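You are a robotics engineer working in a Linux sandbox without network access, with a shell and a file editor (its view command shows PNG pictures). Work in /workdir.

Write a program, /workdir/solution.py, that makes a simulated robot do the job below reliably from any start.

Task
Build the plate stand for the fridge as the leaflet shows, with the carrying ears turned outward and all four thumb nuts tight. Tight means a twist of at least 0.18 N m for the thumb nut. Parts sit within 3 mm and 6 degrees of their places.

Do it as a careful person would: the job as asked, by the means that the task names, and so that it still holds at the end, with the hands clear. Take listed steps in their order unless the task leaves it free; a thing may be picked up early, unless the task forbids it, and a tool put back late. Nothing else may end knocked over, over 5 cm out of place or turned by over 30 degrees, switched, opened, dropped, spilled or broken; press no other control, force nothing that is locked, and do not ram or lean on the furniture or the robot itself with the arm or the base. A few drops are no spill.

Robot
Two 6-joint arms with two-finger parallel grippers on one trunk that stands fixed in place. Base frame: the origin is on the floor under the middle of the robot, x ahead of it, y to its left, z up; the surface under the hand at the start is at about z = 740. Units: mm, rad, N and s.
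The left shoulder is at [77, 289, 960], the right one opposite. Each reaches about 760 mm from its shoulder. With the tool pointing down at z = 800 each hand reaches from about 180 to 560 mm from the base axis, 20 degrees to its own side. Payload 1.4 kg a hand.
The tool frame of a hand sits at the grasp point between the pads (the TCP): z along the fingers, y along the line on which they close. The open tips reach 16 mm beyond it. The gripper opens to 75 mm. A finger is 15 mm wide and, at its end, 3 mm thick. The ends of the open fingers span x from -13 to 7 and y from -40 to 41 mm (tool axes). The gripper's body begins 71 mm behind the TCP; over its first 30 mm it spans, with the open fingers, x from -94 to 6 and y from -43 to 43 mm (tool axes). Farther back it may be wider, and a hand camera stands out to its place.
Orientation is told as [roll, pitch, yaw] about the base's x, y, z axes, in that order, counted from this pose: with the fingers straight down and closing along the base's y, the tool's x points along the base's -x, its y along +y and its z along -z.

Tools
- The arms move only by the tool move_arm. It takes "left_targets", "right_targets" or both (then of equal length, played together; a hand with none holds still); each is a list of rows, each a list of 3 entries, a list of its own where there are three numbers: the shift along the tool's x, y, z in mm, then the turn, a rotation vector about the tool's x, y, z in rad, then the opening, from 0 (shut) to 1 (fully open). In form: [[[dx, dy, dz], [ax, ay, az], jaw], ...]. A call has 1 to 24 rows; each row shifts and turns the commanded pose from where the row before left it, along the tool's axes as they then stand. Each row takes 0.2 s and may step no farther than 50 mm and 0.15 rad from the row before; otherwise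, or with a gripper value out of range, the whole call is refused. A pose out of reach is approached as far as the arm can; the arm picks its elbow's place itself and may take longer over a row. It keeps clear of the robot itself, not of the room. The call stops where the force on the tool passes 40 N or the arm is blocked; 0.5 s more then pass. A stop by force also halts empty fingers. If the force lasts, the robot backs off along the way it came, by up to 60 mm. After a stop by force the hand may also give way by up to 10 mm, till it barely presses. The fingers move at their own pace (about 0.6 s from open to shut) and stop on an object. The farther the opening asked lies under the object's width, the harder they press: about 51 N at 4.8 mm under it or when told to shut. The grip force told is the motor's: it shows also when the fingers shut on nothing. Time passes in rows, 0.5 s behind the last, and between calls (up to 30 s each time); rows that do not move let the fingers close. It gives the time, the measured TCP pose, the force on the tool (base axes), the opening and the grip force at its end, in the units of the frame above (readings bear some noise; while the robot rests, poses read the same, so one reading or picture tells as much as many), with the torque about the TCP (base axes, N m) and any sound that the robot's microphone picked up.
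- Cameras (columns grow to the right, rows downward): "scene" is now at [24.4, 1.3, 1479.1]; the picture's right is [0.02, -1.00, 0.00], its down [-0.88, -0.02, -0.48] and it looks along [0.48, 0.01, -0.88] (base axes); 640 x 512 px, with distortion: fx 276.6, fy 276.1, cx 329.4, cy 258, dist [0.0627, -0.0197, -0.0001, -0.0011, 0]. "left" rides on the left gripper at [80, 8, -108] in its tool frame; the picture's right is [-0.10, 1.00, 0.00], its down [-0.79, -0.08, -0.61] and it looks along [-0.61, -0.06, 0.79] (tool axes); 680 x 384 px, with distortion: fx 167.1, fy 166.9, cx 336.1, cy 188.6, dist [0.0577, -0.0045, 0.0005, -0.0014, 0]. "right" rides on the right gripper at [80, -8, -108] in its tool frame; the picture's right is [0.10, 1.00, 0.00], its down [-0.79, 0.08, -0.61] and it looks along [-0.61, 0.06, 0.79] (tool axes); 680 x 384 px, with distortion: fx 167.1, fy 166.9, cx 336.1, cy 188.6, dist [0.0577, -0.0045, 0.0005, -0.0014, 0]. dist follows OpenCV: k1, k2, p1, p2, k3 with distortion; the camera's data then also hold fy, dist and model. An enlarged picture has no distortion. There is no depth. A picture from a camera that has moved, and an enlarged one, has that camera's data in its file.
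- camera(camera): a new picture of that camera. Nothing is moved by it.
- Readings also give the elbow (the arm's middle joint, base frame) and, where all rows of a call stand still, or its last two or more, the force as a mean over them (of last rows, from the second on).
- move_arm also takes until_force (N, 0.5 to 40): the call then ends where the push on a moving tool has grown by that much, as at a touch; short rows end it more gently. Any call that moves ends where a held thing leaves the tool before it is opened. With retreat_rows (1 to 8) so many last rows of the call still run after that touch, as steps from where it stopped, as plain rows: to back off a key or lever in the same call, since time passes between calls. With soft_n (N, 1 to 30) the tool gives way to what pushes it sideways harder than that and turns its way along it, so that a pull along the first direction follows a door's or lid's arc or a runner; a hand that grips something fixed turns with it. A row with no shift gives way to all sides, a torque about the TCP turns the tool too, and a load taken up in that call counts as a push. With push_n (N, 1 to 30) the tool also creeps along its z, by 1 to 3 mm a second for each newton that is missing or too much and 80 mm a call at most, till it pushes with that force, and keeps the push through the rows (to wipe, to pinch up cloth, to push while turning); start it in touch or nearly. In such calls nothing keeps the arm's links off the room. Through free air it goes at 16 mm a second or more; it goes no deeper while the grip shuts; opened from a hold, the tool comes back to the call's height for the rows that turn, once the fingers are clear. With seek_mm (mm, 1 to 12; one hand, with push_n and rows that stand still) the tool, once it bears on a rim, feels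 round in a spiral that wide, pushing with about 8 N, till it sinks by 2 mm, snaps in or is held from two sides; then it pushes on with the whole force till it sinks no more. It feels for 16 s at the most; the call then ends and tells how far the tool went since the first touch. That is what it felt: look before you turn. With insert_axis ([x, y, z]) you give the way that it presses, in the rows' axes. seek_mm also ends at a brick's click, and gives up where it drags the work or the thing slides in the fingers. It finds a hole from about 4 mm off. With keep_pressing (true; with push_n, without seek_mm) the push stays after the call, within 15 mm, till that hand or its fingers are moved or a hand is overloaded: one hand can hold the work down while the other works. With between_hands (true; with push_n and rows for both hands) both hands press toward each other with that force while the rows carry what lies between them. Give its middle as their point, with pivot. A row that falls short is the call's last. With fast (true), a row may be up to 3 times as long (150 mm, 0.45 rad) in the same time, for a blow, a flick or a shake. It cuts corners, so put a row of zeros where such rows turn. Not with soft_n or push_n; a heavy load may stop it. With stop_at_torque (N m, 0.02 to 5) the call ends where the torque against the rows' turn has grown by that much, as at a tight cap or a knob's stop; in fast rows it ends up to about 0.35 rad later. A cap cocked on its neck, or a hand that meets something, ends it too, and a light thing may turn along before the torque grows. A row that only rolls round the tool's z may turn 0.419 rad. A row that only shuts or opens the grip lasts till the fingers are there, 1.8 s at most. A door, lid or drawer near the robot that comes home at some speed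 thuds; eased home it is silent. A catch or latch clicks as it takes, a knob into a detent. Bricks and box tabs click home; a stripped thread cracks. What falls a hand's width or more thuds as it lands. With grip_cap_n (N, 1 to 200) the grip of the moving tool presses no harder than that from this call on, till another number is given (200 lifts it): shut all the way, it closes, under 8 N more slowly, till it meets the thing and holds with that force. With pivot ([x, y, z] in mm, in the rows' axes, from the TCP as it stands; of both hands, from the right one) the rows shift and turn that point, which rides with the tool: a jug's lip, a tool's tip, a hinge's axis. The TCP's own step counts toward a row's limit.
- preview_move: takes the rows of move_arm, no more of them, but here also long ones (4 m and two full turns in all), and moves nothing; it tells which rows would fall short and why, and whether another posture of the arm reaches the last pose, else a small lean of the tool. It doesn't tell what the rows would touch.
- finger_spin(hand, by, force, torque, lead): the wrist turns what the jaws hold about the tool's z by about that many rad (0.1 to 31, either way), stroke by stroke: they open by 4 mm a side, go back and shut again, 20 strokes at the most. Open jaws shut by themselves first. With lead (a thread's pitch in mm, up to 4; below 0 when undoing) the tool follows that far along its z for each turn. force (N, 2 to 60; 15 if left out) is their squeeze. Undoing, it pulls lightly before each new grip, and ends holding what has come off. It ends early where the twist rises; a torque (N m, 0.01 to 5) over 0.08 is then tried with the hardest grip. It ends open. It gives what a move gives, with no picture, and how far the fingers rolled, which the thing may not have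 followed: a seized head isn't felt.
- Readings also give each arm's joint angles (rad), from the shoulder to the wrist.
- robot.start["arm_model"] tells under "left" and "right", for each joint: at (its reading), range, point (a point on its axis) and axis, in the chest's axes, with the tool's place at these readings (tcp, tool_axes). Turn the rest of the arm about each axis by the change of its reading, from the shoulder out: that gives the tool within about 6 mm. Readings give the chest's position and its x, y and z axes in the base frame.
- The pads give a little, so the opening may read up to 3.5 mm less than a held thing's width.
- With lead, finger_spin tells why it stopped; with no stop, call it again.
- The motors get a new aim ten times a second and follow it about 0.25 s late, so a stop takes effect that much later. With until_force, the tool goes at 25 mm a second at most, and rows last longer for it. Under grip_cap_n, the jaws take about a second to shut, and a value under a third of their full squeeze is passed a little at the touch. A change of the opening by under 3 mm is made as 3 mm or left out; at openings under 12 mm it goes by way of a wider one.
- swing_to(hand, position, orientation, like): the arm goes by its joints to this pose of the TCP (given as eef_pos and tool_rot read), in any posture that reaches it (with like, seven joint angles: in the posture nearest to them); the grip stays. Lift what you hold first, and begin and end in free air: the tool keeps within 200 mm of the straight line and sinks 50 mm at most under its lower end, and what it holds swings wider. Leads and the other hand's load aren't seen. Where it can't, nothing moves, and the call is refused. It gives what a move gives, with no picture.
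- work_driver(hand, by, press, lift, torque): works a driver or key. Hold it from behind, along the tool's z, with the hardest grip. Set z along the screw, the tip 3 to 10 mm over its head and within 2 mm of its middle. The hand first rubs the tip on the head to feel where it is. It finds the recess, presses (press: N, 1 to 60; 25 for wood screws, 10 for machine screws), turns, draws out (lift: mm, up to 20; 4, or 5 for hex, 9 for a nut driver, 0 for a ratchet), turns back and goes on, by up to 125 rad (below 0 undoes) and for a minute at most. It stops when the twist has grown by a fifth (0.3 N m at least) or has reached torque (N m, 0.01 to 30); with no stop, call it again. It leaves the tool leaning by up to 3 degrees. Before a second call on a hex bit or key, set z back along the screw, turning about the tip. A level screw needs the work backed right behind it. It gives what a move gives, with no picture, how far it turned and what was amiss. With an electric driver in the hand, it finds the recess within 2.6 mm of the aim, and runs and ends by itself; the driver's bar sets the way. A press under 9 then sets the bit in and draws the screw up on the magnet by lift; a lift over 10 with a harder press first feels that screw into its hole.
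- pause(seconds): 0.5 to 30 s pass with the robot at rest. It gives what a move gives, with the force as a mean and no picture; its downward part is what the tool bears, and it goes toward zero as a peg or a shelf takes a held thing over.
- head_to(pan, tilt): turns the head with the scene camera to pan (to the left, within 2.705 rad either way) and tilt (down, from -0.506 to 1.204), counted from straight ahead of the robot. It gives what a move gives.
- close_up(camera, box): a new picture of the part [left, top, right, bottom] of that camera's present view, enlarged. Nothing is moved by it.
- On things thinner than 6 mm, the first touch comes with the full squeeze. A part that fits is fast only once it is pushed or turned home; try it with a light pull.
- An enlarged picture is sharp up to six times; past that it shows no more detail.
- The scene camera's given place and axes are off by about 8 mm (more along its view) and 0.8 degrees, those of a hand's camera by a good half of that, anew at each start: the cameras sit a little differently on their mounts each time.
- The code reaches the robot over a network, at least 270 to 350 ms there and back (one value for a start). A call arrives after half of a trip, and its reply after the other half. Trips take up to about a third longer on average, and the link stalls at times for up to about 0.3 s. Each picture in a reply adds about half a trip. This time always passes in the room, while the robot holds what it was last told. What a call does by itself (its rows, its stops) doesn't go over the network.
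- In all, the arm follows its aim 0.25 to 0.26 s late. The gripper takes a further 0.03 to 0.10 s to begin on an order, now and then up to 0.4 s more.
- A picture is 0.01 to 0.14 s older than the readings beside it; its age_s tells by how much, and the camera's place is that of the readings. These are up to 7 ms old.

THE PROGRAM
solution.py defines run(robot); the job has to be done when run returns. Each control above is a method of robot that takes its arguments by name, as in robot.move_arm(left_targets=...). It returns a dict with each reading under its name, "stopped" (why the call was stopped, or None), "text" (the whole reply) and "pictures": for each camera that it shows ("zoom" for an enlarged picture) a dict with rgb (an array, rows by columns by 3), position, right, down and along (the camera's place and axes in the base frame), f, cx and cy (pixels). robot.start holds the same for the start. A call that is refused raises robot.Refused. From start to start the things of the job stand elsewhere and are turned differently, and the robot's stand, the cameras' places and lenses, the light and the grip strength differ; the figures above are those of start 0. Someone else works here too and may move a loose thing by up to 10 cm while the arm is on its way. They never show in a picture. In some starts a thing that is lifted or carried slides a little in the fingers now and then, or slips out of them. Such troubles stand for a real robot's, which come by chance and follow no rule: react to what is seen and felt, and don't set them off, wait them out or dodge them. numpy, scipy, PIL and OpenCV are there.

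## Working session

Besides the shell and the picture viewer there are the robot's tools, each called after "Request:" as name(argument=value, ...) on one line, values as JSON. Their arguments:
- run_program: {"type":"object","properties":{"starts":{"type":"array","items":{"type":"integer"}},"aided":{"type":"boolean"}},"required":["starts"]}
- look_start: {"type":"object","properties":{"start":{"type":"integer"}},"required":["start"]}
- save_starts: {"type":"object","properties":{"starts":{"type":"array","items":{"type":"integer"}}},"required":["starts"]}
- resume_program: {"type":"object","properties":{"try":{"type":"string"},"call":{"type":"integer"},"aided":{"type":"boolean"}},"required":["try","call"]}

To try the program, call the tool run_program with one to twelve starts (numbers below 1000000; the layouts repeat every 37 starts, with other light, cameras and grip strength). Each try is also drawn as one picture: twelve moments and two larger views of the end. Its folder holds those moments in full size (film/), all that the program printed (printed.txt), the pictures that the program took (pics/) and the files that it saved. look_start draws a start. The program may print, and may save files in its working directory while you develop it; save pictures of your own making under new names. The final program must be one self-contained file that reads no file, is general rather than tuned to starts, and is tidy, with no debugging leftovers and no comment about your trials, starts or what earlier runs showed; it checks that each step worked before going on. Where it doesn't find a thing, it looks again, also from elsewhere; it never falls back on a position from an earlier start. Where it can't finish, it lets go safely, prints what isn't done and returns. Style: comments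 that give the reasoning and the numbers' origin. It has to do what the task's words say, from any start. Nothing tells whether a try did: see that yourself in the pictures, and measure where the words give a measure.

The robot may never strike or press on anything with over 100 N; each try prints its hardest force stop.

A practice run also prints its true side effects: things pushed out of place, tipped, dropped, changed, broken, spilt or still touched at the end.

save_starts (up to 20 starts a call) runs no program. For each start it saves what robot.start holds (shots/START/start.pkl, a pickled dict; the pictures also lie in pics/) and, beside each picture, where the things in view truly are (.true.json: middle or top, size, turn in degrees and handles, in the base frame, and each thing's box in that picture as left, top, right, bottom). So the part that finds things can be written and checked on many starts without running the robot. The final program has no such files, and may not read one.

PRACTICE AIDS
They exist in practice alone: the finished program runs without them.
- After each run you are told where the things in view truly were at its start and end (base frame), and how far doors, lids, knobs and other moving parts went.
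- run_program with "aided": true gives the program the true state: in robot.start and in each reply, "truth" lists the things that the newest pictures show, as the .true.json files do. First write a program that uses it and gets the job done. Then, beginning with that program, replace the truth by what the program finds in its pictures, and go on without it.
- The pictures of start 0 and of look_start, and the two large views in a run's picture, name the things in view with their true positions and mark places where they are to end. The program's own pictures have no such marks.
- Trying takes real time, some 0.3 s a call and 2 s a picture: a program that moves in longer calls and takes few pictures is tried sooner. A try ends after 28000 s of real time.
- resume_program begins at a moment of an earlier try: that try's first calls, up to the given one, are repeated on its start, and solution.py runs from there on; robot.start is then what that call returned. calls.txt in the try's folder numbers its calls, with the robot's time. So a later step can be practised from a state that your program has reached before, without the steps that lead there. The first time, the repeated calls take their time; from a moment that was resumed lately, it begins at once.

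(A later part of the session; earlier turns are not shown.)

Request:
run_program(starts=[76,80,85,89,90,96,97,99,101,105,106,110])

```text
start 76: the program ran to its end; ended at 2203 s after 785 calls; force stops 0; side effects: none; picture: runs/032_start76/film.png
truly, at the start (base frame, mm): plate stand base middle [444.0, 104.0, 836.0], turned -166.0 degrees; plate ring middle [278.0, -230.0, 755.0], turned -1.0 degrees; plate bar middle [403.0, 446.0, 762.0], turned -78.0 degrees; plate bar middle [456.0, 457.0, 762.0], turned -78.0 degrees; plate bar middle [509.0, 468.0, 762.0], turned -78.0 degrees; plate bar middle [562.0, 479.0, 762.0], turned -78.0 degrees; carrying ear middle [291.0, 448.0, 762.0], turned -126.0 degrees; carrying ear middle [333.0, 292.0, 756.0], turned -11.0 degrees; short sleeve middle [577.0, -28.0, 769.0], turned 37.0 degrees; long sleeve middle [535.0, -99.0, 787.0], turned -90.0 degrees; short sleeve middle [647.0, -157.0, 769.0], turned -152.0 degrees; long sleeve middle [535.0, -153.0, 787.0], turned -90.0 degrees; short sleeve middle [715.0, -127.0, 769.0], turned 153.0 degrees; long sleeve middle [535.0, -207.0, 787.0], turned -90.0 degrees; short sleeve middle [652.0, -203.0, 769.0], turned -15.0 degrees; long sleeve middle [535.0, -261.0, 787.0], turned -90.0 degrees
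truly, at the end (base frame, mm): plate stand base middle [281.0, 84.0, 836.0], turned -95.0 degrees; plate ring middle [281.0, 85.0, 765.0], turned -6.0 degrees; plate bar middle [236.0, 89.0, 822.0], turned 84.0 degrees; plate bar middle [236.0, 89.0, 910.0], turned 84.0 degrees; plate bar middle [326.0, 80.0, 822.0], turned -96.0 degrees; plate bar middle [326.0, 80.0, 910.0], turned 84.0 degrees; carrying ear middle [294.0, 213.0, 922.0], turned 174.0 degrees; carrying ear middle [269.0, -46.0, 922.0], turned -6.0 degrees; short sleeve middle [336.0, 199.0, 787.0], turned 48.0 degrees; long sleeve middle [337.0, 199.0, 865.0], turned -20.0 degrees; short sleeve middle [315.0, -40.0, 787.0], turned -101.0 degrees; long sleeve middle [248.0, 208.0, 865.0], turned -19.0 degrees; short sleeve middle [248.0, 207.0, 787.0], turned -148.0 degrees; long sleeve middle [314.0, -40.0, 865.0], turned -35.0 degrees; short sleeve middle [225.0, -32.0, 787.0], turned 43.0 degrees; long sleeve middle [225.0, -31.0, 865.0], turned -35.0 degrees
A thumb nut is tight, with a twist of 0.34 N m or more.
A thumb nut is tight, with a twist of 0.28 N m or more.
A thumb nut is tight, with a twist of 0.28 N m or more.
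A thumb nut is tight, with a twist of 0.32 N m or more.
The plate stand is built, and its four thumb nuts are tight.

start 80: the program ran to its end; ended at 2066 s after 817 calls; force stops 1, the hardest at 42 N; side effects: none; picture: runs/032_start80/film.png
truly, at the start (base frame, mm): plate stand base middle [449.0, 116.0, 836.0], turned -116.0 degrees; plate ring middle [305.0, -200.0, 755.0], turned -90.0 degrees; plate bar middle [366.0, 456.0, 762.0], turned -90.0 degrees; plate bar middle [420.0, 457.0, 762.0], turned -90.0 degrees; plate bar middle [474.0, 457.0, 762.0], turned -90.0 degrees; plate bar middle [537.0, 455.0, 762.0], turned 87.0 degrees; carrying ear middle [279.0, 528.0, 764.0], turned -90.0 degrees; carrying ear middle [250.0, 387.0, 763.0], turned 111.0 degrees; short sleeve middle [613.0, -60.0, 769.0], turned -101.0 degrees; long sleeve middle [535.0, -99.0, 787.0], turned -90.0 degrees; short sleeve middle [625.0, -145.0, 769.0], turned 129.0 degrees; long sleeve middle [535.0, -153.0, 787.0], turned -90.0 degrees; short sleeve middle [488.0, -216.0, 777.0], turned -173.0 degrees; long sleeve middle [535.0, -207.0, 787.0], turned -90.0 degrees; long sleeve middle [535.0, -261.0, 787.0], turned -90.0 degrees; thumb nut middle [429.0, -285.0, 755.0], turned 71.0 degrees
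truly, at the end (base frame, mm): plate stand base middle [321.0, 98.0, 836.0], turned -106.0 degrees; plate ring middle [321.0, 99.0, 765.0], turned -64.0 degrees; plate bar middle [364.0, 87.0, 822.0], turned -106.0 degrees; plate bar middle [278.0, 112.0, 822.0], turned -106.0 degrees; plate bar middle [278.0, 111.0, 910.0], turned 74.0 degrees; plate bar middle [365.0, 85.0, 910.0], turned 74.0 degrees; carrying ear middle [358.0, 222.0, 922.0], turned 164.0 degrees; carrying ear middle [285.0, -27.0, 922.0], turned -16.0 degrees; short sleeve middle [398.0, 201.0, 787.0], turned -132.0 degrees; long sleeve middle [397.0, 201.0, 865.0], turned -121.0 degrees; short sleeve middle [311.0, 226.0, 787.0], turned 154.0 degrees; long sleeve middle [311.0, 226.0, 865.0], turned -76.0 degrees; short sleeve middle [244.0, -4.0, 787.0], turned 21.0 degrees; long sleeve middle [332.0, -30.0, 865.0], turned -46.0 degrees; long sleeve middle [245.0, -4.0, 865.0], turned -16.0 degrees; thumb nut middle [311.0, 226.0, 926.0], turned 23.0 degrees
A thumb nut is tight, with a twist of 0.29 N m or more.
A thumb nut is tight, with a twist of 0.22 N m or more.
A thumb nut is tight, with a twist of 0.30 N m or more.
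A thumb nut is tight, with a twist of 0.30 N m or more.
The plate stand is built, and its four thumb nuts are tight.

start 85: the program ran to its end; ended at 1864 s after 692 calls; force stops 0; side effects: none; picture: runs/032_start85/film.png
truly, at the start (base frame, mm): plate stand base middle [346.0, 107.0, 836.0], turned -166.0 degrees; plate ring middle [237.0, -199.0, 755.0], turned 93.0 degrees; plate bar middle [337.0, 472.0, 762.0], turned -89.0 degrees; plate bar middle [400.0, 438.0, 762.0], turned -88.0 degrees; plate bar middle [454.0, 440.0, 762.0], turned -88.0 degrees; plate bar middle [508.0, 442.0, 762.0], turned -88.0 degrees; carrying ear middle [241.0, 498.0, 764.0], turned 110.0 degrees; carrying ear middle [256.0, 336.0, 764.0], turned 46.0 degrees; short sleeve middle [609.0, -162.0, 769.0], turned 43.0 degrees; long sleeve middle [486.0, -103.0, 787.0], turned -92.0 degrees; short sleeve middle [458.0, -35.0, 748.0], turned -2.0 degrees; long sleeve middle [484.0, -157.0, 787.0], turned -92.0 degrees; short sleeve middle [422.0, -209.0, 777.0], turned -92.0 degrees; long sleeve middle [482.0, -211.0, 787.0], turned -92.0 degrees; short sleeve middle [550.0, -203.0, 769.0], turned 148.0 degrees; long sleeve middle [480.0, -265.0, 787.0], turned -92.0 degrees
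truly, at the end (base frame, mm): plate stand base middle [298.0, 87.0, 836.0], turned -96.0 degrees; plate ring middle [298.0, 88.0, 765.0], turned 119.0 degrees; plate bar middle [253.0, 92.0, 910.0], turned 83.0 degrees; plate bar middle [253.0, 92.0, 822.0], turned 84.0 degrees; plate bar middle [343.0, 82.0, 822.0], turned 84.0 degrees; plate bar middle [343.0, 83.0, 910.0], turned 84.0 degrees; carrying ear middle [312.0, 217.0, 922.0], turned 173.0 degrees; carrying ear middle [284.0, -43.0, 922.0], turned -6.0 degrees; short sleeve middle [356.0, 201.0, 787.0], turned -8.0 degrees; long sleeve middle [330.0, -37.0, 865.0], turned -53.0 degrees; short sleeve middle [265.0, 211.0, 787.0], turned -106.0 degrees; long sleeve middle [356.0, 202.0, 865.0], turned -7.0 degrees; short sleeve middle [239.0, -27.0, 787.0], turned 110.0 degrees; long sleeve middle [266.0, 211.0, 865.0], turned -22.0 degrees; short sleeve middle [329.0, -37.0, 787.0], turned 141.0 degrees; long sleeve middle [241.0, -27.0, 865.0], turned -22.0 degrees
A thumb nut is tight, with a twist of 0.28 N m or more.
A thumb nut is tight, with a twist of 0.29 N m or more.
A thumb nut is tight, with a twist of 0.28 N m or more.
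A thumb nut is tight, with a twist of 0.35 N m or more.
The plate stand is built, and its four thumb nuts are tight.

start 89: the program ran to its end; ended at 1931 s after 743 calls; force stops 0; side effects: none; picture: runs/032_start89/film.png
truly, at the start (base frame, mm): plate stand base middle [325.0, 78.0, 836.0], turned 78.0 degrees; plate ring middle [245.0, -272.0, 755.0], turned 161.0 degrees; plate bar middle [325.0, 390.0, 762.0], turned -87.0 degrees; plate bar middle [379.0, 392.0, 762.0], turned -87.0 degrees; plate bar middle [433.0, 395.0, 762.0], turned -87.0 degrees; plate bar middle [523.0, 405.0, 756.0], turned -98.0 degrees; carrying ear middle [262.0, 468.0, 764.0], turned -87.0 degrees; carrying ear middle [217.0, 305.0, 764.0], turned -130.0 degrees; short sleeve middle [507.0, -87.0, 769.0], turned 124.0 degrees; long sleeve middle [485.0, -149.0, 787.0], turned -90.0 degrees; short sleeve middle [567.0, -130.0, 769.0], turned 105.0 degrees; long sleeve middle [485.0, -203.0, 787.0], turned -90.0 degrees; short sleeve middle [628.0, -226.0, 769.0], turned -68.0 degrees; long sleeve middle [485.0, -257.0, 787.0], turned -90.0 degrees; short sleeve middle [672.0, -170.0, 769.0], turned -128.0 degrees; long sleeve middle [485.0, -311.0, 787.0], turned -90.0 degrees
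truly, at the end (base frame, mm): plate stand base middle [325.0, 78.0, 836.0], turned 78.0 degrees; plate ring middle [325.0, 79.0, 765.0], turned -46.0 degrees; plate bar middle [370.0, 69.0, 822.0], turned -102.0 degrees; plate bar middle [282.0, 87.0, 822.0], turned 78.0 degrees; plate bar middle [282.0, 88.0, 910.0], turned 77.0 degrees; plate bar middle [369.0, 68.0, 910.0], turned 78.0 degrees; carrying ear middle [353.0, 205.0, 922.0], turned 167.0 degrees; carrying ear middle [298.0, -50.0, 922.0], turned -13.0 degrees; short sleeve middle [344.0, -48.0, 787.0], turned -87.0 degrees; long sleeve middle [395.0, 185.0, 865.0], turned -79.0 degrees; short sleeve middle [256.0, -29.0, 787.0], turned -99.0 degrees; long sleeve middle [308.0, 205.0, 865.0], turned -27.0 degrees; short sleeve middle [395.0, 185.0, 787.0], turned -35.0 degrees; long sleeve middle [256.0, -29.0, 865.0], turned -58.0 degrees; short sleeve middle [307.0, 205.0, 787.0], turned -97.0 degrees; long sleeve middle [344.0, -48.0, 865.0], turned -43.0 degrees
A thumb nut is tight, with a twist of 0.30 N m or more.
A thumb nut is tight, with a twist of 0.29 N m or more.
A thumb nut is tight, with a twist of 0.32 N m or more.
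A thumb nut is tight, with a twist of 0.28 N m or more.
The plate stand is built, and its four thumb nuts are tight.

start 90: the program ran to its end; ended at 2358 s after 822 calls; force stops 1, the hardest at 40 N; side effects: none; picture: runs/032_start90/film.png
truly, at the start (base frame, mm): plate stand base middle [318.0, -44.0, 836.0], turned 2.0 degrees; plate ring middle [250.0, -298.0, 755.0], turned -88.0 degrees; plate bar middle [344.0, 333.0, 762.0], turned -85.0 degrees; plate bar middle [397.0, 337.0, 762.0], turned -85.0 degrees; plate bar middle [451.0, 342.0, 762.0], turned -85.0 degrees; plate bar middle [548.0, 368.0, 750.0], turned 89.0 degrees; carrying ear middle [251.0, 348.0, 762.0], turned 148.0 degrees; carrying ear middle [272.0, 200.0, 760.0], turned 124.0 degrees; short sleeve middle [535.0, -205.0, 769.0], turned 167.0 degrees; long sleeve middle [477.0, -190.0, 787.0], turned -88.0 degrees; short sleeve middle [530.0, -129.0, 769.0], turned 177.0 degrees; long sleeve middle [478.0, -244.0, 787.0], turned -88.0 degrees; short sleeve middle [523.0, -311.0, 769.0], turned -156.0 degrees; long sleeve middle [480.0, -298.0, 787.0], turned -88.0 degrees; short sleeve middle [653.0, -279.0, 769.0], turned 40.0 degrees; long sleeve middle [481.0, -352.0, 787.0], turned -88.0 degrees
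truly, at the end (base frame, mm): plate stand base middle [352.0, -2.0, 836.0], turned -90.0 degrees; plate ring middle [352.0, -3.0, 765.0], turned -124.0 degrees; plate bar middle [398.0, -1.0, 822.0], turned 90.0 degrees; plate bar middle [308.0, -2.0, 822.0], turned 90.0 degrees; plate bar middle [398.0, -2.0, 910.0], turned -90.0 degrees; plate bar middle [308.0, -3.0, 910.0], turned -90.0 degrees; carrying ear middle [353.0, -133.0, 922.0], turned -1.0 degrees; carrying ear middle [353.0, 128.0, 922.0], turned 180.0 degrees; short sleeve middle [396.0, -122.0, 787.0], turned 129.0 degrees; long sleeve middle [398.0, 118.0, 865.0], turned -43.0 degrees; short sleeve middle [307.0, -122.0, 787.0], turned -168.0 degrees; long sleeve middle [308.0, 118.0, 865.0], turned -29.0 degrees; short sleeve middle [398.0, 117.0, 787.0], turned -22.0 degrees; long sleeve middle [396.0, -122.0, 865.0], turned -58.0 degrees; short sleeve middle [308.0, 118.0, 787.0], turned 82.0 degrees; long sleeve middle [307.0, -122.0, 865.0], turned -74.0 degrees
A thumb nut is tight, with a twist of 0.29 N m or more.
A thumb nut is tight, with a twist of 0.29 N m or more.
A thumb nut is tight, with a twist of 0.28 N m or more.
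A thumb nut is tight, with a twist of 0.31 N m or more.
The plate stand is built, and its four thumb nuts are tight.

start 96: the program ran to its end; ended at 2475 s after 907 calls; force stops 0; side effects: none; picture: runs/032_start96/film.png
truly, at the start (base frame, mm): plate stand base middle [347.0, 103.0, 836.0], turned -176.0 degrees; plate ring middle [271.0, -305.0, 754.0], turned 137.0 degrees; plate bar middle [349.0, 423.0, 762.0], turned -87.0 degrees; plate bar middle [402.0, 426.0, 762.0], turned -87.0 degrees; plate bar middle [456.0, 429.0, 762.0], turned -87.0 degrees; plate bar middle [601.0, 452.0, 755.0], turned -39.0 degrees; carrying ear middle [216.0, 511.0, 760.0], turned -75.0 degrees; carrying ear middle [252.0, 333.0, 764.0], turned 68.0 degrees; short sleeve middle [451.0, -76.0, 777.0], turned 178.0 degrees; long sleeve middle [485.0, -99.0, 787.0], turned -90.0 degrees; short sleeve middle [460.0, -9.0, 769.0], turned -72.0 degrees; long sleeve middle [485.0, -153.0, 787.0], turned -90.0 degrees; short sleeve middle [593.0, -178.0, 769.0], turned -111.0 degrees; long sleeve middle [485.0, -207.0, 787.0], turned -90.0 degrees; short sleeve middle [613.0, -223.0, 769.0], turned 140.0 degrees; long sleeve middle [485.0, -261.0, 787.0], turned -90.0 degrees
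truly, at the end (base frame, mm): plate stand base middle [337.0, 110.0, 836.0], turned -113.0 degrees; plate ring middle [336.0, 110.0, 765.0], turned -20.0 degrees; plate bar middle [296.0, 128.0, 822.0], turned -113.0 degrees; plate bar middle [296.0, 128.0, 910.0], turned -114.0 degrees; plate bar middle [378.0, 93.0, 822.0], turned -113.0 degrees; plate bar middle [379.0, 91.0, 910.0], turned -113.0 degrees; carrying ear middle [387.0, 229.0, 922.0], turned 156.0 degrees; carrying ear middle [287.0, -10.0, 922.0], turned -23.0 degrees; short sleeve middle [343.0, 238.0, 787.0], turned 78.0 degrees; long sleeve middle [332.0, -18.0, 865.0], turned -38.0 degrees; short sleeve middle [331.0, -19.0, 787.0], turned 58.0 degrees; long sleeve middle [426.0, 202.0, 865.0], turned 8.0 degrees; short sleeve middle [426.0, 202.0, 787.0], turned -150.0 degrees; long sleeve middle [249.0, 17.0, 865.0], turned -39.0 degrees; short sleeve middle [249.0, 18.0, 787.0], turned 176.0 degrees; long sleeve middle [343.0, 237.0, 865.0], turned -24.0 degrees
A thumb nut is tight, with a twist of 0.28 N m or more.
A thumb nut is tight, with a twist of 0.32 N m or more.
A thumb nut is tight, with a twist of 0.23 N m or more.
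A thumb nut is tight, with a twist of 0.29 N m or more.
The plate stand is built, and its four thumb nuts are tight.

start 97: the program ran to its end; ended at 2019 s after 781 calls; force stops 0; side effects: none; picture: runs/032_start97/film.png
truly, at the start (base frame, mm): plate stand base middle [386.0, 11.0, 836.0], turned -93.0 degrees; plate ring middle [257.0, -325.0, 755.0], turned 22.0 degrees; plate bar middle [315.0, 326.0, 762.0], turned -95.0 degrees; plate bar middle [368.0, 321.0, 762.0], turned -95.0 degrees; plate bar middle [422.0, 317.0, 762.0], turned -95.0 degrees; plate bar middle [476.0, 312.0, 762.0], turned -95.0 degrees; carrying ear middle [220.0, 395.0, 762.0], turned 135.0 degrees; carrying ear middle [209.0, 191.0, 757.0], turned 56.0 degrees; short sleeve middle [512.0, -116.0, 769.0], turned 34.0 degrees; long sleeve middle [485.0, -199.0, 787.0], turned -90.0 degrees; short sleeve middle [555.0, -267.0, 769.0], turned 116.0 degrees; long sleeve middle [485.0, -253.0, 787.0], turned -90.0 degrees; short sleeve middle [589.0, -330.0, 769.0], turned 168.0 degrees; long sleeve middle [485.0, -307.0, 787.0], turned -90.0 degrees; short sleeve middle [647.0, -299.0, 769.0], turned -97.0 degrees; long sleeve middle [485.0, -361.0, 787.0], turned -90.0 degrees
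truly, at the end (base frame, mm): plate stand base middle [323.0, 2.0, 836.0], turned -93.0 degrees; plate ring middle [323.0, 3.0, 765.0], turned -57.0 degrees; plate bar middle [279.0, 4.0, 910.0], turned 87.0 degrees; plate bar middle [368.0, 0.0, 822.0], turned -93.0 degrees; plate bar middle [279.0, 5.0, 822.0], turned 87.0 degrees; plate bar middle [369.0, 0.0, 910.0], turned 87.0 degrees; carrying ear middle [332.0, 132.0, 922.0], turned 177.0 degrees; carrying ear middle [315.0, -127.0, 922.0], turned -5.0 degrees; short sleeve middle [271.0, -115.0, 787.0], turned -165.0 degrees; long sleeve middle [375.0, 120.0, 865.0], turned -65.0 degrees; short sleeve middle [285.0, 125.0, 787.0], turned 139.0 degrees; long sleeve middle [361.0, -120.0, 865.0], turned -49.0 degrees; short sleeve middle [361.0, -120.0, 787.0], turned -166.0 degrees; long sleeve middle [271.0, -114.0, 865.0], turned -19.0 degrees; short sleeve middle [375.0, 120.0, 787.0], turned -86.0 degrees; long sleeve middle [286.0, 125.0, 865.0], turned -18.0 degrees
A thumb nut is tight, with a twist of 0.28 N m or more.
A thumb nut is tight, with a twist of 0.31 N m or more.
A thumb nut is tight, with a twist of 0.33 N m or more.
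A thumb nut is tight, with a twist of 0.29 N m or more.
The plate stand is built, and its four thumb nuts are tight.

start 99: the program ran to its end; ended at 2309 s after 785 calls; force stops 0; side effects: none; picture: runs/032_start99/film.png
truly, at the start (base frame, mm): plate stand base middle [490.0, 101.0, 836.0], turned 19.0 degrees; plate ring middle [355.0, -250.0, 755.0], turned -90.0 degrees; plate bar middle [428.0, 385.0, 762.0], turned -90.0 degrees; plate bar middle [482.0, 385.0, 762.0], turned -90.0 degrees; plate bar middle [536.0, 385.0, 762.0], turned -90.0 degrees; plate bar middle [624.0, 366.0, 755.0], turned 96.0 degrees; carrying ear middle [342.0, 457.0, 764.0], turned -90.0 degrees; carrying ear middle [342.0, 313.0, 764.0], turned -90.0 degrees; short sleeve middle [754.0, -187.0, 769.0], turned 24.0 degrees; long sleeve middle [585.0, -149.0, 787.0], turned -90.0 degrees; short sleeve middle [655.0, -196.0, 748.0], turned -98.0 degrees; long sleeve middle [585.0, -203.0, 787.0], turned -90.0 degrees; short sleeve middle [525.0, -257.0, 777.0], turned -90.0 degrees; long sleeve middle [585.0, -257.0, 787.0], turned -90.0 degrees; short sleeve middle [766.0, -235.0, 769.0], turned 155.0 degrees; long sleeve middle [585.0, -311.0, 787.0], turned -90.0 degrees
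truly, at the end (base frame, mm): plate stand base middle [320.0, 49.0, 836.0], turned 89.0 degrees; plate ring middle [319.0, 49.0, 765.0], turned -49.0 degrees; plate bar middle [275.0, 49.0, 822.0], turned 89.0 degrees; plate bar middle [366.0, 49.0, 822.0], turned 89.0 degrees; plate bar middle [276.0, 50.0, 910.0], turned 89.0 degrees; plate bar middle [365.0, 49.0, 910.0], turned 89.0 degrees; carrying ear middle [323.0, 179.0, 922.0], turned 179.0 degrees; carrying ear middle [318.0, -81.0, 922.0], turned -2.0 degrees; short sleeve middle [277.0, 170.0, 787.0], turned 96.0 degrees; long sleeve middle [278.0, 169.0, 865.0], turned -49.0 degrees; short sleeve middle [367.0, 168.0, 787.0], turned -108.0 degrees; long sleeve middle [364.0, -72.0, 865.0], turned 60.0 degrees; short sleeve middle [363.0, -72.0, 787.0], turned 86.0 degrees; long sleeve middle [274.0, -70.0, 865.0], turned -16.0 degrees; short sleeve middle [274.0, -70.0, 787.0], turned -145.0 degrees; long sleeve middle [367.0, 168.0, 865.0], turned -45.0 degrees
A thumb nut is tight, with a twist of 0.30 N m or more.
A thumb nut is tight, with a twist of 0.22 N m or more.
A thumb nut is tight, with a twist of 0.33 N m or more.
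A thumb nut is tight, with a twist of 0.18 N m or more.
The plate stand is built, and its four thumb nuts are tight.

start 101: the program ran to its end; ended at 1926 s after 737 calls; force stops 0; side effects: none; picture: runs/032_start101/film.png
truly, at the start (base frame, mm): plate stand base middle [363.0, -6.0, 836.0], turned -94.0 degrees; plate ring middle [234.0, -370.0, 755.0], turned -96.0 degrees; plate bar middle [366.0, 343.0, 762.0], turned -87.0 degrees; plate bar middle [419.0, 346.0, 762.0], turned -87.0 degrees; plate bar middle [473.0, 349.0, 762.0], turned -87.0 degrees; plate bar middle [589.0, 382.0, 756.0], turned -56.0 degrees; carrying ear middle [262.0, 426.0, 764.0], turned -100.0 degrees; carrying ear middle [284.0, 266.0, 764.0], turned -87.0 degrees; short sleeve middle [547.0, -137.0, 769.0], turned 155.0 degrees; long sleeve middle [485.0, -199.0, 787.0], turned -90.0 degrees; short sleeve middle [525.0, -193.0, 769.0], turned -93.0 degrees; long sleeve middle [485.0, -253.0, 787.0], turned -90.0 degrees; short sleeve middle [452.0, -290.0, 777.0], turned -172.0 degrees; long sleeve middle [485.0, -307.0, 787.0], turned -90.0 degrees; short sleeve middle [595.0, -275.0, 769.0], turned 67.0 degrees; long sleeve middle [485.0, -361.0, 787.0], turned -90.0 degrees
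truly, at the end (base frame, mm): plate stand base middle [363.0, -6.0, 836.0], turned -94.0 degrees; plate ring middle [364.0, -6.0, 765.0], turned -130.0 degrees; plate bar middle [319.0, -3.0, 910.0], turned 86.0 degrees; plate bar middle [319.0, -3.0, 822.0], turned 86.0 degrees; plate bar middle [409.0, -8.0, 822.0], turned 86.0 degrees; plate bar middle [409.0, -8.0, 910.0], turned -94.0 degrees; carrying ear middle [356.0, -136.0, 922.0], turned -5.0 degrees; carrying ear middle [372.0, 123.0, 922.0], turned 176.0 degrees; short sleeve middle [311.0, -124.0, 787.0], turned -57.0 degrees; long sleeve middle [327.0, 117.0, 865.0], turned -32.0 degrees; short sleeve middle [417.0, 110.0, 787.0], turned -53.0 degrees; long sleeve middle [311.0, -123.0, 865.0], turned -47.0 degrees; short sleeve middle [326.0, 116.0, 787.0], turned -73.0 degrees; long sleeve middle [416.0, 110.0, 865.0], turned -47.0 degrees; short sleeve middle [401.0, -130.0, 787.0], turned 74.0 degrees; long sleeve middle [401.0, -129.0, 865.0], turned -62.0 degrees
A thumb nut is tight, with a twist of 0.32 N m or more.
A thumb nut is tight, with a twist of 0.28 N m or more.
A thumb nut is tight, with a twist of 0.33 N m or more.
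A thumb nut is tight, with a twist of 0.29 N m or more.
The plate stand is built, and its four thumb nuts are tight.

start 105: the program ran to its end; ended at 2011 s after 786 calls; force stops 0; side effects: none; picture: runs/032_start105/film.png
truly, at the start (base frame, mm): plate stand base middle [409.0, 34.0, 836.0], turned -83.0 degrees; plate ring middle [237.0, -234.0, 755.0], turned -13.0 degrees; plate bar middle [353.0, 364.0, 762.0], turned -79.0 degrees; plate bar middle [406.0, 374.0, 762.0], turned -79.0 degrees; plate bar middle [459.0, 385.0, 762.0], turned -79.0 degrees; plate bar middle [512.0, 396.0, 762.0], turned -79.0 degrees; carrying ear middle [223.0, 389.0, 762.0], turned 100.0 degrees; carrying ear middle [290.0, 239.0, 763.0], turned 154.0 degrees; short sleeve middle [609.0, -235.0, 769.0], turned -55.0 degrees; long sleeve middle [485.0, -199.0, 787.0], turned -90.0 degrees; short sleeve middle [540.0, -112.0, 769.0], turned 68.0 degrees; long sleeve middle [485.0, -253.0, 787.0], turned -90.0 degrees; short sleeve middle [590.0, -278.0, 769.0], turned 98.0 degrees; long sleeve middle [485.0, -307.0, 787.0], turned -90.0 degrees; short sleeve middle [449.0, -349.0, 777.0], turned 135.0 degrees; long sleeve middle [485.0, -361.0, 787.0], turned -90.0 degrees
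truly, at the end (base frame, mm): plate stand base middle [306.0, 31.0, 836.0], turned -83.0 degrees; plate ring middle [307.0, 32.0, 765.0], turned -66.0 degrees; plate bar middle [351.0, 37.0, 822.0], turned 97.0 degrees; plate bar middle [262.0, 27.0, 822.0], turned 97.0 degrees; plate bar middle [261.0, 27.0, 910.0], turned 97.0 degrees; plate bar middle [351.0, 36.0, 910.0], turned 97.0 degrees; carrying ear middle [291.0, 160.0, 922.0], turned -173.0 degrees; carrying ear middle [323.0, -98.0, 922.0], turned 6.0 degrees; short sleeve middle [247.0, 145.0, 787.0], turned -11.0 degrees; long sleeve middle [247.0, 145.0, 865.0], turned -24.0 degrees; short sleeve middle [366.0, -82.0, 787.0], turned -152.0 degrees; long sleeve middle [336.0, 157.0, 865.0], turned -39.0 degrees; short sleeve middle [275.0, -93.0, 787.0], turned 135.0 degrees; long sleeve middle [366.0, -82.0, 865.0], turned -39.0 degrees; short sleeve middle [335.0, 156.0, 787.0], turned 170.0 degrees; long sleeve middle [276.0, -93.0, 865.0], turned -69.0 degrees
A thumb nut is tight, with a twist of 0.32 N m or more.
A thumb nut is tight, with a twist of 0.28 N m or more.
A thumb nut is tight, with a twist of 0.30 N m or more.
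A thumb nut is tight, with a twist of 0.29 N m or more.
The plate stand is built, and its four thumb nuts are tight.

start 106: the program ran to its end; ended at 1814 s after 681 calls; force stops 0; side effects: none; picture: runs/032_start106/film.png
truly, at the start (base frame, mm): plate stand base middle [501.0, 31.0, 836.0], turned -89.0 degrees; plate ring middle [355.0, -300.0, 755.0], turned -90.0 degrees; plate bar middle [428.0, 335.0, 762.0], turned -90.0 degrees; plate bar middle [496.0, 427.0, 762.0], turned -91.0 degrees; plate bar middle [536.0, 335.0, 762.0], turned -90.0 degrees; plate bar middle [590.0, 335.0, 762.0], turned -90.0 degrees; carrying ear middle [331.0, 325.0, 761.0], turned 117.0 degrees; carrying ear middle [365.0, 184.0, 757.0], turned 86.0 degrees; short sleeve middle [649.0, -259.0, 769.0], turned 23.0 degrees; long sleeve middle [585.0, -199.0, 787.0], turned -90.0 degrees; short sleeve middle [522.0, -236.0, 777.0], turned -103.0 degrees; long sleeve middle [585.0, -253.0, 787.0], turned -90.0 degrees; short sleeve middle [684.0, -308.0, 769.0], turned 146.0 degrees; long sleeve middle [585.0, -307.0, 787.0], turned -90.0 degrees; short sleeve middle [532.0, -339.0, 777.0], turned 26.0 degrees; long sleeve middle [585.0, -361.0, 787.0], turned -90.0 degrees
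truly, at the end (base frame, mm): plate stand base middle [307.0, 32.0, 836.0], turned -89.0 degrees; plate ring middle [307.0, 33.0, 765.0], turned -33.0 degrees; plate bar middle [263.0, 31.0, 822.0], turned 91.0 degrees; plate bar middle [263.0, 31.0, 910.0], turned 91.0 degrees; plate bar middle [353.0, 34.0, 822.0], turned -89.0 degrees; plate bar middle [352.0, 32.0, 910.0], turned -89.0 degrees; carrying ear middle [306.0, 162.0, 922.0], turned -179.0 degrees; carrying ear middle [309.0, -98.0, 922.0], turned 0.0 degrees; short sleeve middle [260.0, 151.0, 787.0], turned 98.0 degrees; long sleeve middle [350.0, 153.0, 865.0], turned -29.0 degrees; short sleeve middle [354.0, -87.0, 787.0], turned 82.0 degrees; long sleeve middle [354.0, -87.0, 865.0], turned -15.0 degrees; short sleeve middle [350.0, 153.0, 787.0], turned -179.0 degrees; long sleeve middle [260.0, 152.0, 865.0], turned -15.0 degrees; short sleeve middle [263.0, -89.0, 787.0], turned 88.0 degrees; long sleeve middle [264.0, -88.0, 865.0], turned -14.0 degrees
A thumb nut is tight, with a twist of 0.28 N m or more.
A thumb nut is tight, with a twist of 0.30 N m or more.
A thumb nut is tight, with a twist of 0.31 N m or more.
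A thumb nut is tight, with a twist of 0.30 N m or more.
The plate stand is built, and its four thumb nuts are tight.

start 110: the program ran to its end; ended at 9 s after 5 calls; force stops 0; side effects: none; picture: runs/032_start110/film.png
truly, at the start (base frame, mm): plate stand base middle [373.0, 81.0, 836.0], turned 44.0 degrees; plate ring middle [327.0, -249.0, 755.0], turned 21.0 degrees; plate bar middle [363.0, 417.0, 762.0], turned -94.0 degrees; plate bar middle [417.0, 413.0, 762.0], turned -94.0 degrees; plate bar middle [471.0, 408.0, 762.0], turned -94.0 degrees; plate bar middle [596.0, 460.0, 746.0], turned 88.0 degrees; carrying ear middle [265.0, 457.0, 762.0], turned 168.0 degrees; carrying ear middle [254.0, 341.0, 762.0], turned -17.0 degrees; short sleeve middle [598.0, -191.0, 769.0], turned -81.0 degrees; long sleeve middle [535.0, -149.0, 787.0], turned -90.0 degrees; short sleeve middle [474.0, -83.0, 748.0], turned 0.0 degrees; long sleeve middle [535.0, -203.0, 787.0], turned -90.0 degrees; short sleeve middle [500.0, -257.0, 777.0], turned -168.0 degrees; long sleeve middle [535.0, -257.0, 787.0], turned -90.0 degrees; short sleeve middle [624.0, -285.0, 769.0], turned 93.0 degrees; long sleeve middle [535.0, -311.0, 787.0], turned -90.0 degrees
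truly, at the end (base frame, mm): plate stand base middle [373.0, 81.0, 836.0], turned 44.0 degrees; plate ring middle [327.0, -249.0, 755.0], turned 21.0 degrees; plate bar middle [363.0, 417.0, 762.0], turned -94.0 degrees; plate bar middle [417.0, 413.0, 762.0], turned -94.0 degrees; plate bar middle [471.0, 408.0, 762.0], turned -94.0 degrees; plate bar middle [596.0, 460.0, 746.0], turned 88.0 degrees; carrying ear middle [265.0, 457.0, 762.0], turned 168.0 degrees; carrying ear middle [254.0, 341.0, 762.0], turned -17.0 degrees; short sleeve middle [598.0, -191.0, 769.0], turned -81.0 degrees; long sleeve middle [535.0, -149.0, 787.0], turned -90.0 degrees; short sleeve middle [474.0, -83.0, 748.0], turned 0.0 degrees; long sleeve middle [535.0, -203.0, 787.0], turned -90.0 degrees; short sleeve middle [500.0, -257.0, 777.0], turned -168.0 degrees; long sleeve middle [535.0, -257.0, 787.0], turned -90.0 degrees; short sleeve middle [624.0, -285.0, 769.0], turned 93.0 degrees; long sleeve middle [535.0, -311.0, 787.0], turned -90.0 degrees
, park_pose(arm))
    ~~~~~~~~~~~^^^^^^^^^^^^^^^^^^^^^
  File "solution.py", line 2904, in g
    try: r = f(s, *a, **k)
             ~^^^^^^^^^^^^
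  File "solution.py", line 2216, in travel
    postures = None if np.isnan(goal).any() else self.room(arm).route(arm, goal)
                                                 ~~~~~~~~~^^^^^
  File "solution.py", line 2015, in room
    return Room(self.chart, things, other, failed=self.failed)
  File "solution.py", line 1487, in __init__
    if chart.leaflet is not None:
       ^^^^^^^^^^^^^
AttributeError: 'NoneType' object has no attribute 'leaflet'
```

```bash
cd /workdir; cut -c1-900 runs/032_start110/log.txt | head -40; cat runs/032_start110/calls.txt; cat p/60_arms.py
```

```text
[4 t8]  TEXT move_arm time: 8.0 | left_eef_pos: [327.5, 398.4, 1169.7] | left_contact_force: [0.6, 0.4, 0.0] | left_wrist_torque: [0.03, -0.01, -0.01] | left_opening: 74.9 | left_gripper_force: 0.2 | right_eef_pos: [285.2, -462.1, 1058.6] | right_contact_force: [-0.4, 0.2, -1.0] | right_wrist_torque: [0.02, 0.0, 0.0] | right_opening: 74.9 | right_gripper_force: 0.0 | right joints allow a turn about the tool's z of: [2.793, -1.396] | the right forearm leant on something, up to 11 N |  | stops so far: 1 | stopped in row 5 (right hand): the arm was blocked; the commanded pose is now the measured one
[4 t8]  TROUBLE in begin a move was stopped: stopped in row 5 (right hand): the arm was blocked; the commanded pose is now the measured one []
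[4 t8] RECOVER
[5 t9] Traceback (most recent call last):
  File "solution.py", line 2979, in run
    Job(spy).build()
    ~~~~~~~~~~~~~~^^
  File "solution.py", line 2821, in build
    self.persist(self.begin)
    ~~~~~~~~~~~~^^^^^^^^^^^^
  File "solution.py", line 2801, in persist
    self.recover()
    ~~~~~~~~~~~~^^
  File "solution.py", line 2904, in g
    try: r = f(s, *a, **k)
             ~^^^^^^^^^^^^
  File "solution.py", line 2780, in recover
    self.survey()
    ~~~~~~~~~~~^^
  File "solution.py", line 2904, in g
    try: r = f(s, *a, **k)
             ~^^^^^^^^^^^^
  File "solution.py", line 2904, in g
    try: r = f(s, *a, **k)
             ~^^^^^^^^^^^^
  File "solution.py", line 2028, in survey
    self.park(arm)
    ~~~~~~~~~^^^^^
  File "solution.py", line 2225, in park
    self.travel(arm, park_pose(arm))
    ~~~~~~~~~~~^^^^^^^^^^^^^^^^^^^^^
  File "solution.py", line 2904, in g
    try: r = f(s, *a, **k)
             ~^^^^^^^^^^^^
  File "solution.py", line 2216, in travel
    postures = None if np.isnan(goal).any() else self.room(arm).route(arm, goal)
                                                 ~~~~~~~~~^^^^^
  File "solution.py", line 2015, in room
    return Room(self.chart, things, other, failed=self.failed)
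  File "solution.py", line 1487, in __init__
1 1.1 s swing_to
2 5.2 s move_arm
3 6.2 s swing_to
4 8.0 s move_arm
5 9.0 s swing_to
# -------------------------------------------------------------------------------------- arms

FULL = 75.0  # the gripper's widest opening


class Trouble(Exception):
    """A step didn't work. The job looks at the table again and goes on from what it sees."""


# A picture that shows too little can also make a fit fail in its arithmetic.
SETBACKS = (Trouble, ValueError, TypeError, LookupError, ArithmeticError, cv2.error)


def read_pose(state, side):
    T = shift(*state[side + "_eef_pos"])
    T[:3, :3] = Rotation.from_euler("xyz", state[side + "_tool_rot"]).as_matrix() @ DOWN[:3, :3]
    return T


def eased(count):
    """Shares of a way for rows that start and end gently."""
    steps = np.r_[0.5, np.ones(max(0, int(np.ceil(count - 1.2)))), 0.5, 0.2]
    return np.cumsum(steps) / steps.sum()


class Arm:
    """One arm. Its postures are true joint angles: the readings plus the calibration's offsets.

    Friction lets a joint follow only when its command leads by some 10 mrad, and its weight makes
    it sag. So each command is set ahead by both, as learnt from where moves end. Since the joints
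    stick and slip, the tool still ends about a millimetre off.
    """

    FRICTION = np.array([0.0055, 0.012, 0.012, 0.012, 0.010, 0.010])
    FINE = np.array([0.0005, 0.0005, 0.0005, 0.001, 0.001, 0.001])  # 0.2 mm at the tool

    def __init__(self, rig, side):
        self.rig, self.side, self.sign = rig, side, SIDES[side]
        self.friction, self.sag, self.way = self.FRICTION.copy(), np.zeros(6), np.ones(6)
        self.aim, self.in_step = self.read, False  # the command, and whether it is exactly known
        self.jaw = FULL
        self.part = self.grip = self.hold = None  # what it holds, by which Grip, and the tool's pose in it
        self.way_out = None  # where the tool has to go, straight, before it is free to travel

    @property
    def read(self):
        # The pose is told more finely than the joints.
        q = np.delete(self.rig.state[self.side + "_joint angles"], 2)
        fine = inverse(self.sign, read_pose(self.rig.state, self.side))
        return fine if (abs(fine - q) < 0.005).all() else q

    @property
    def offsets(self):
        return self.rig.cal.part(self.side, 1)

    @property
    def q(self):
        return self.read + self.offsets

    @property
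    def pose(self):
        return self.rig.cal.tool(self.side, self.read)

    @property
    def opening(self):
        return self.rig.state[self.side + "_opening"]

    @property
    def torque(self):
        """About the vertical, as it resists a clockwise turn (N m)."""
        return self.rig.state[self.side + "_wrist_torque"][2]

    @property
    def load(self):
        """What it holds, as balls in the tool's frame."""
        return None if self.part is None else balls(self.part.kind.body, inv(self.hold))

    def solve(self, T):
        return inverse(self.sign, inv(self.rig.cal.foot(self.side)) @ T)

    def slack(self, q):
        return slack(q - self.offsets)

    def frames(self, q):
        foot = self.rig.cal.foot(self.side)
        return [foot @ frame for frame in links(self.sign, q)]

    def line(self, T, step=15.0):
        """Postures that take the tool straight to T, at most `step` mm a row."""
        here = self.pose
        way = untwist(inv(here) @ T)
        path = self.solve(np.array([here @ twist(s * way) for s in eased(max(norm(way[:3]), 200 * norm(way[3:])) / step)]))
        if np.isnan(path).any():
            raise Trouble(f"the {self.side} hand's way is out of reach")
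        return path

    def sweep(self, postures):
        """Rows through the postures by the joints, at most 40 mm or 0.13 rad each."""
        path = []
        for a, b in zip([self.q, *postures], postures):
            T = forward(self.sign, a + np.linspace(0, 1, 9)[:, None] * (b - a))
            steps = np.array([untwist(step) for step in inv(T[:-1]) @ T[1:]])
            count = 8 * max(norm(steps[:, :3], axis=1).max() / 40, norm(steps[:, 3:], axis=1).max() / 0.13)
            path.extend(a + eased(count)[:, None] * (b - a))

    def commands(self, path):
        """Commands for a path, each joint ahead by its lag; and which joints end it in a good slide."""
        out, at, run = [self.aim], self.read, np.zeros(6)
        for q in path - self.offsets:
            moving = abs(q - at) > self.FINE
            way = np.where(moving, np.sign(q - at), self.way)
            run = run * (way == self.way) + moving * abs(q - at)
            at, self.way = np.where(moving, q, at), way
            out.append(np.where(moving, q + self.sag + way * self.friction, out[-1]).clip(LOW, HIGH))
        return np.array(out), run > 0.01

    def has_strayed(self):
        """In free air, whether it lies farther from its command than friction allows."""
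        return (abs(self.aim - self.read - self.sag) > self.friction + 0.018).any()

    def learn(self, sliding):
        surprise = sliding * np.clip(self.aim - self.read - self.sag - self.way * self.friction, -0.008, 0.008)
        self.sag += 0.35 * surprise
        self.friction += 0.08 * self.way * surprise


class Rig:
    """The robot: its arms, its cameras and their calibration."""

    def __init__(self, robot):
        self.robot, self.state = robot, dict(robot.start)
        self.lenses = robot.start["pictures"]
        self.cal = Calibration({side: inv(read_pose(self.state, side)) @ frame_of(self.lenses[side]) for side in SIDES}, None)
        self.whites = {name: table_colour(picture["rgb"]) for name, picture in self.lenses.items()}
        self.arms = [Arm(self, side) for side in SIDES]

    def other(self, arm):
        return self.arms[arm is self.arms[0]]

    def call(self, tool, **arguments):
        try:
            reply = getattr(self.robot, tool)(**arguments)
        except self.robot.Refused as refusal:
            raise Trouble(f"a call was refused: {refusal}") from refusal
        self.state.update(reply)
        return reply

    def get_in_step(self, arm):
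        """Rows count from the last command. Where that isn't known, one absolute move sets it."""
        if not arm.in_step:
            aim = arm.read + arm.sag
            T = forward(arm.sign, aim)
            # If it is refused, the learnt lags make up for the difference till the next try.
            with contextlib.suppress(Trouble):
                self.call("swing_to", hand=arm.side, position=T[:3, 3].tolist(), like=np.insert(aim, 2, 0).tolist(),
                          orientation=Rotation.from_matrix((T @ DOWN)[:3, :3]).as_euler("xyz").tolist())
                arm.aim, arm.in_step = aim, True

    def send(self, commands, jaws=None, **options):
        """Plays joint commands {arm: (n, 6)}, the present one first, as rows of move_arm.

        `jaws` are the openings on the way to each further command, if they change.
        """
        # Long steps are cut up, alike for both arms, to keep under 50 mm and 0.15 rad a row (if fast, 3 times that).
        pieces, stride = 1, 3 if options.get("fast") else 1
        for arm, c in commands.items():
            T = forward(arm.sign, c)
            steps = np.array([untwist(step) for step in inv(T[:-1]) @ T[1:]])
            pieces = np.maximum(pieces, np.maximum(norm(steps[:, :3], axis=1) / 47, norm(steps[:, 3:], axis=1) / 0.145) / stride)
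        marks = np.r_[0, np.concatenate([i + np.arange(1, n + 1) / n for i, n in enumerate(np.ceil(pieces))])]
        commands = {arm: np.column_stack([np.interp(marks, range(len(c)), j) for j in c.T]) for arm, c in commands.items()}
        for first in range(0, len(marks) - 1, 24):
            for arm, c in commands.items():
                T = forward(arm.sign, c[first:first + 25])
                options[arm.side + "_targets"] = rows = []
                for x, mark in zip(map(untwist, inv(T[:-1]) @ T[1:]), marks[first:]):
                    if jaws is not None:
                        arm.jaw = float(jaws[min(int(mark), len(jaws) - 1)])
                    rows.append([x[:3].tolist(), x[3:].tolist(), arm.jaw / FULL])
            stopped = self.call("move_arm", **options)["stopped"]
            for arm, c in commands.items():
                arm.aim, arm.in_step = (arm.read, False) if stopped else (c[first:first + 25][-1], arm.in_step)
            if stopped:
                raise Trouble(f"a move was stopped: {stopped}")

    def follow(self, paths, free=False, **options):
        """Moves arms along paths {arm: postures} of equal length; `free` says that they end in free air."""
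        plans = {arm: arm.commands(path) for arm, path in paths.items()}
        self.send({arm: np.vstack([c, c[-1]]) for arm, (c, _) in plans.items()}, **options)
        for arm, (_, sliding) in plans.items():
            if free and arm.has_strayed():
                # The robot has changed a row, to keep clear of itself; the next rows would count from elsewhere.
                arm.in_step = False
                self.get_in_step(arm)
                self.follow({arm: arm.sweep(paths[arm][-1:])})
            else:
                arm.learn(sliding & free)

    def set_jaws(self, openings, squeeze=200):
        for arm, opening in openings.items():
            arm.jaw = float(np.clip(opening, 0, FULL))
        self.send({arm: np.array([arm.aim] * 2) for arm in openings}, grip_cap_n=squeeze)

    def overview(self):
        """The table in three enlarged pictures of the head camera: x from 160 to 830, y to 700 either way."""
        lens = self.lenses["scene"]
        tiles = []
        for middle in (-0.56, 0, 0.56):
            box = lens["f"] * np.array([middle - 0.42, -0.3, middle + 0.42, 0.372]) + [lens["cx"], lens["cy"]] * 2
            tiles.append(self.snap("scene", box))
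        if self.cal.head is None:
            self.cal.head = frame_of(tiles[0])
        return mosaic(tiles)

    def scene_view(self, picture):
        hands = [thing for arm in self.arms for thing in hand_at(arm.pose, arm.opening)]
        return View(picture, self.cal.camera("scene"), self.whites["scene"], [MOUNT, *hands])

    def snap(self, camera, box):
        """An enlarged picture of a box, which is pushed inside the camera's view if need be."""
        size = np.array(self.lenses[camera]["rgb"].shape[1::-1])
        extent = np.minimum(np.subtract(box[2:], box[:2]), size)
        corner = np.clip(box[:2], 0, size - extent)
        return self.call("close_up", camera=camera, box=np.r_[corner, corner + extent].round(2).tolist())["pictures"]["zoom"]

    def hand_view(self, arm, picture):
        return View(picture, self.cal.camera(arm.side, arm.read), self.whites[arm.side], hand_at(arm.pose, arm.opening))

    def look(self, arm, points, narrowest=150):
        """An enlarged view, from a hand's camera, of as many of the points as it can show."""
        lens = self.lenses[arm.side]
        size = np.array(lens["rgb"].shape[1::-1])
        local = put(inv(self.cal.camera(arm.side, arm.read)), points)
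        flat = (local[:, :2] / np.maximum(local[:, 2:], 10)).clip(-1.05, 1.05)
        half = max(narrowest / 2, ((np.ptp(flat, axis=0) * lens["f"] / 2 + 8) * size[0] / size).max()) * size / size[0]
        middle = (flat.min(0) + flat.max(0)) / 2
        middle = middle * (1 + lens["dist"][0] * middle @ middle) * lens["f"] + [lens["cx"], lens["cy"]]
        return self.hand_view(arm, self.snap(arm.side, np.r_[middle - half, middle + half]))
```

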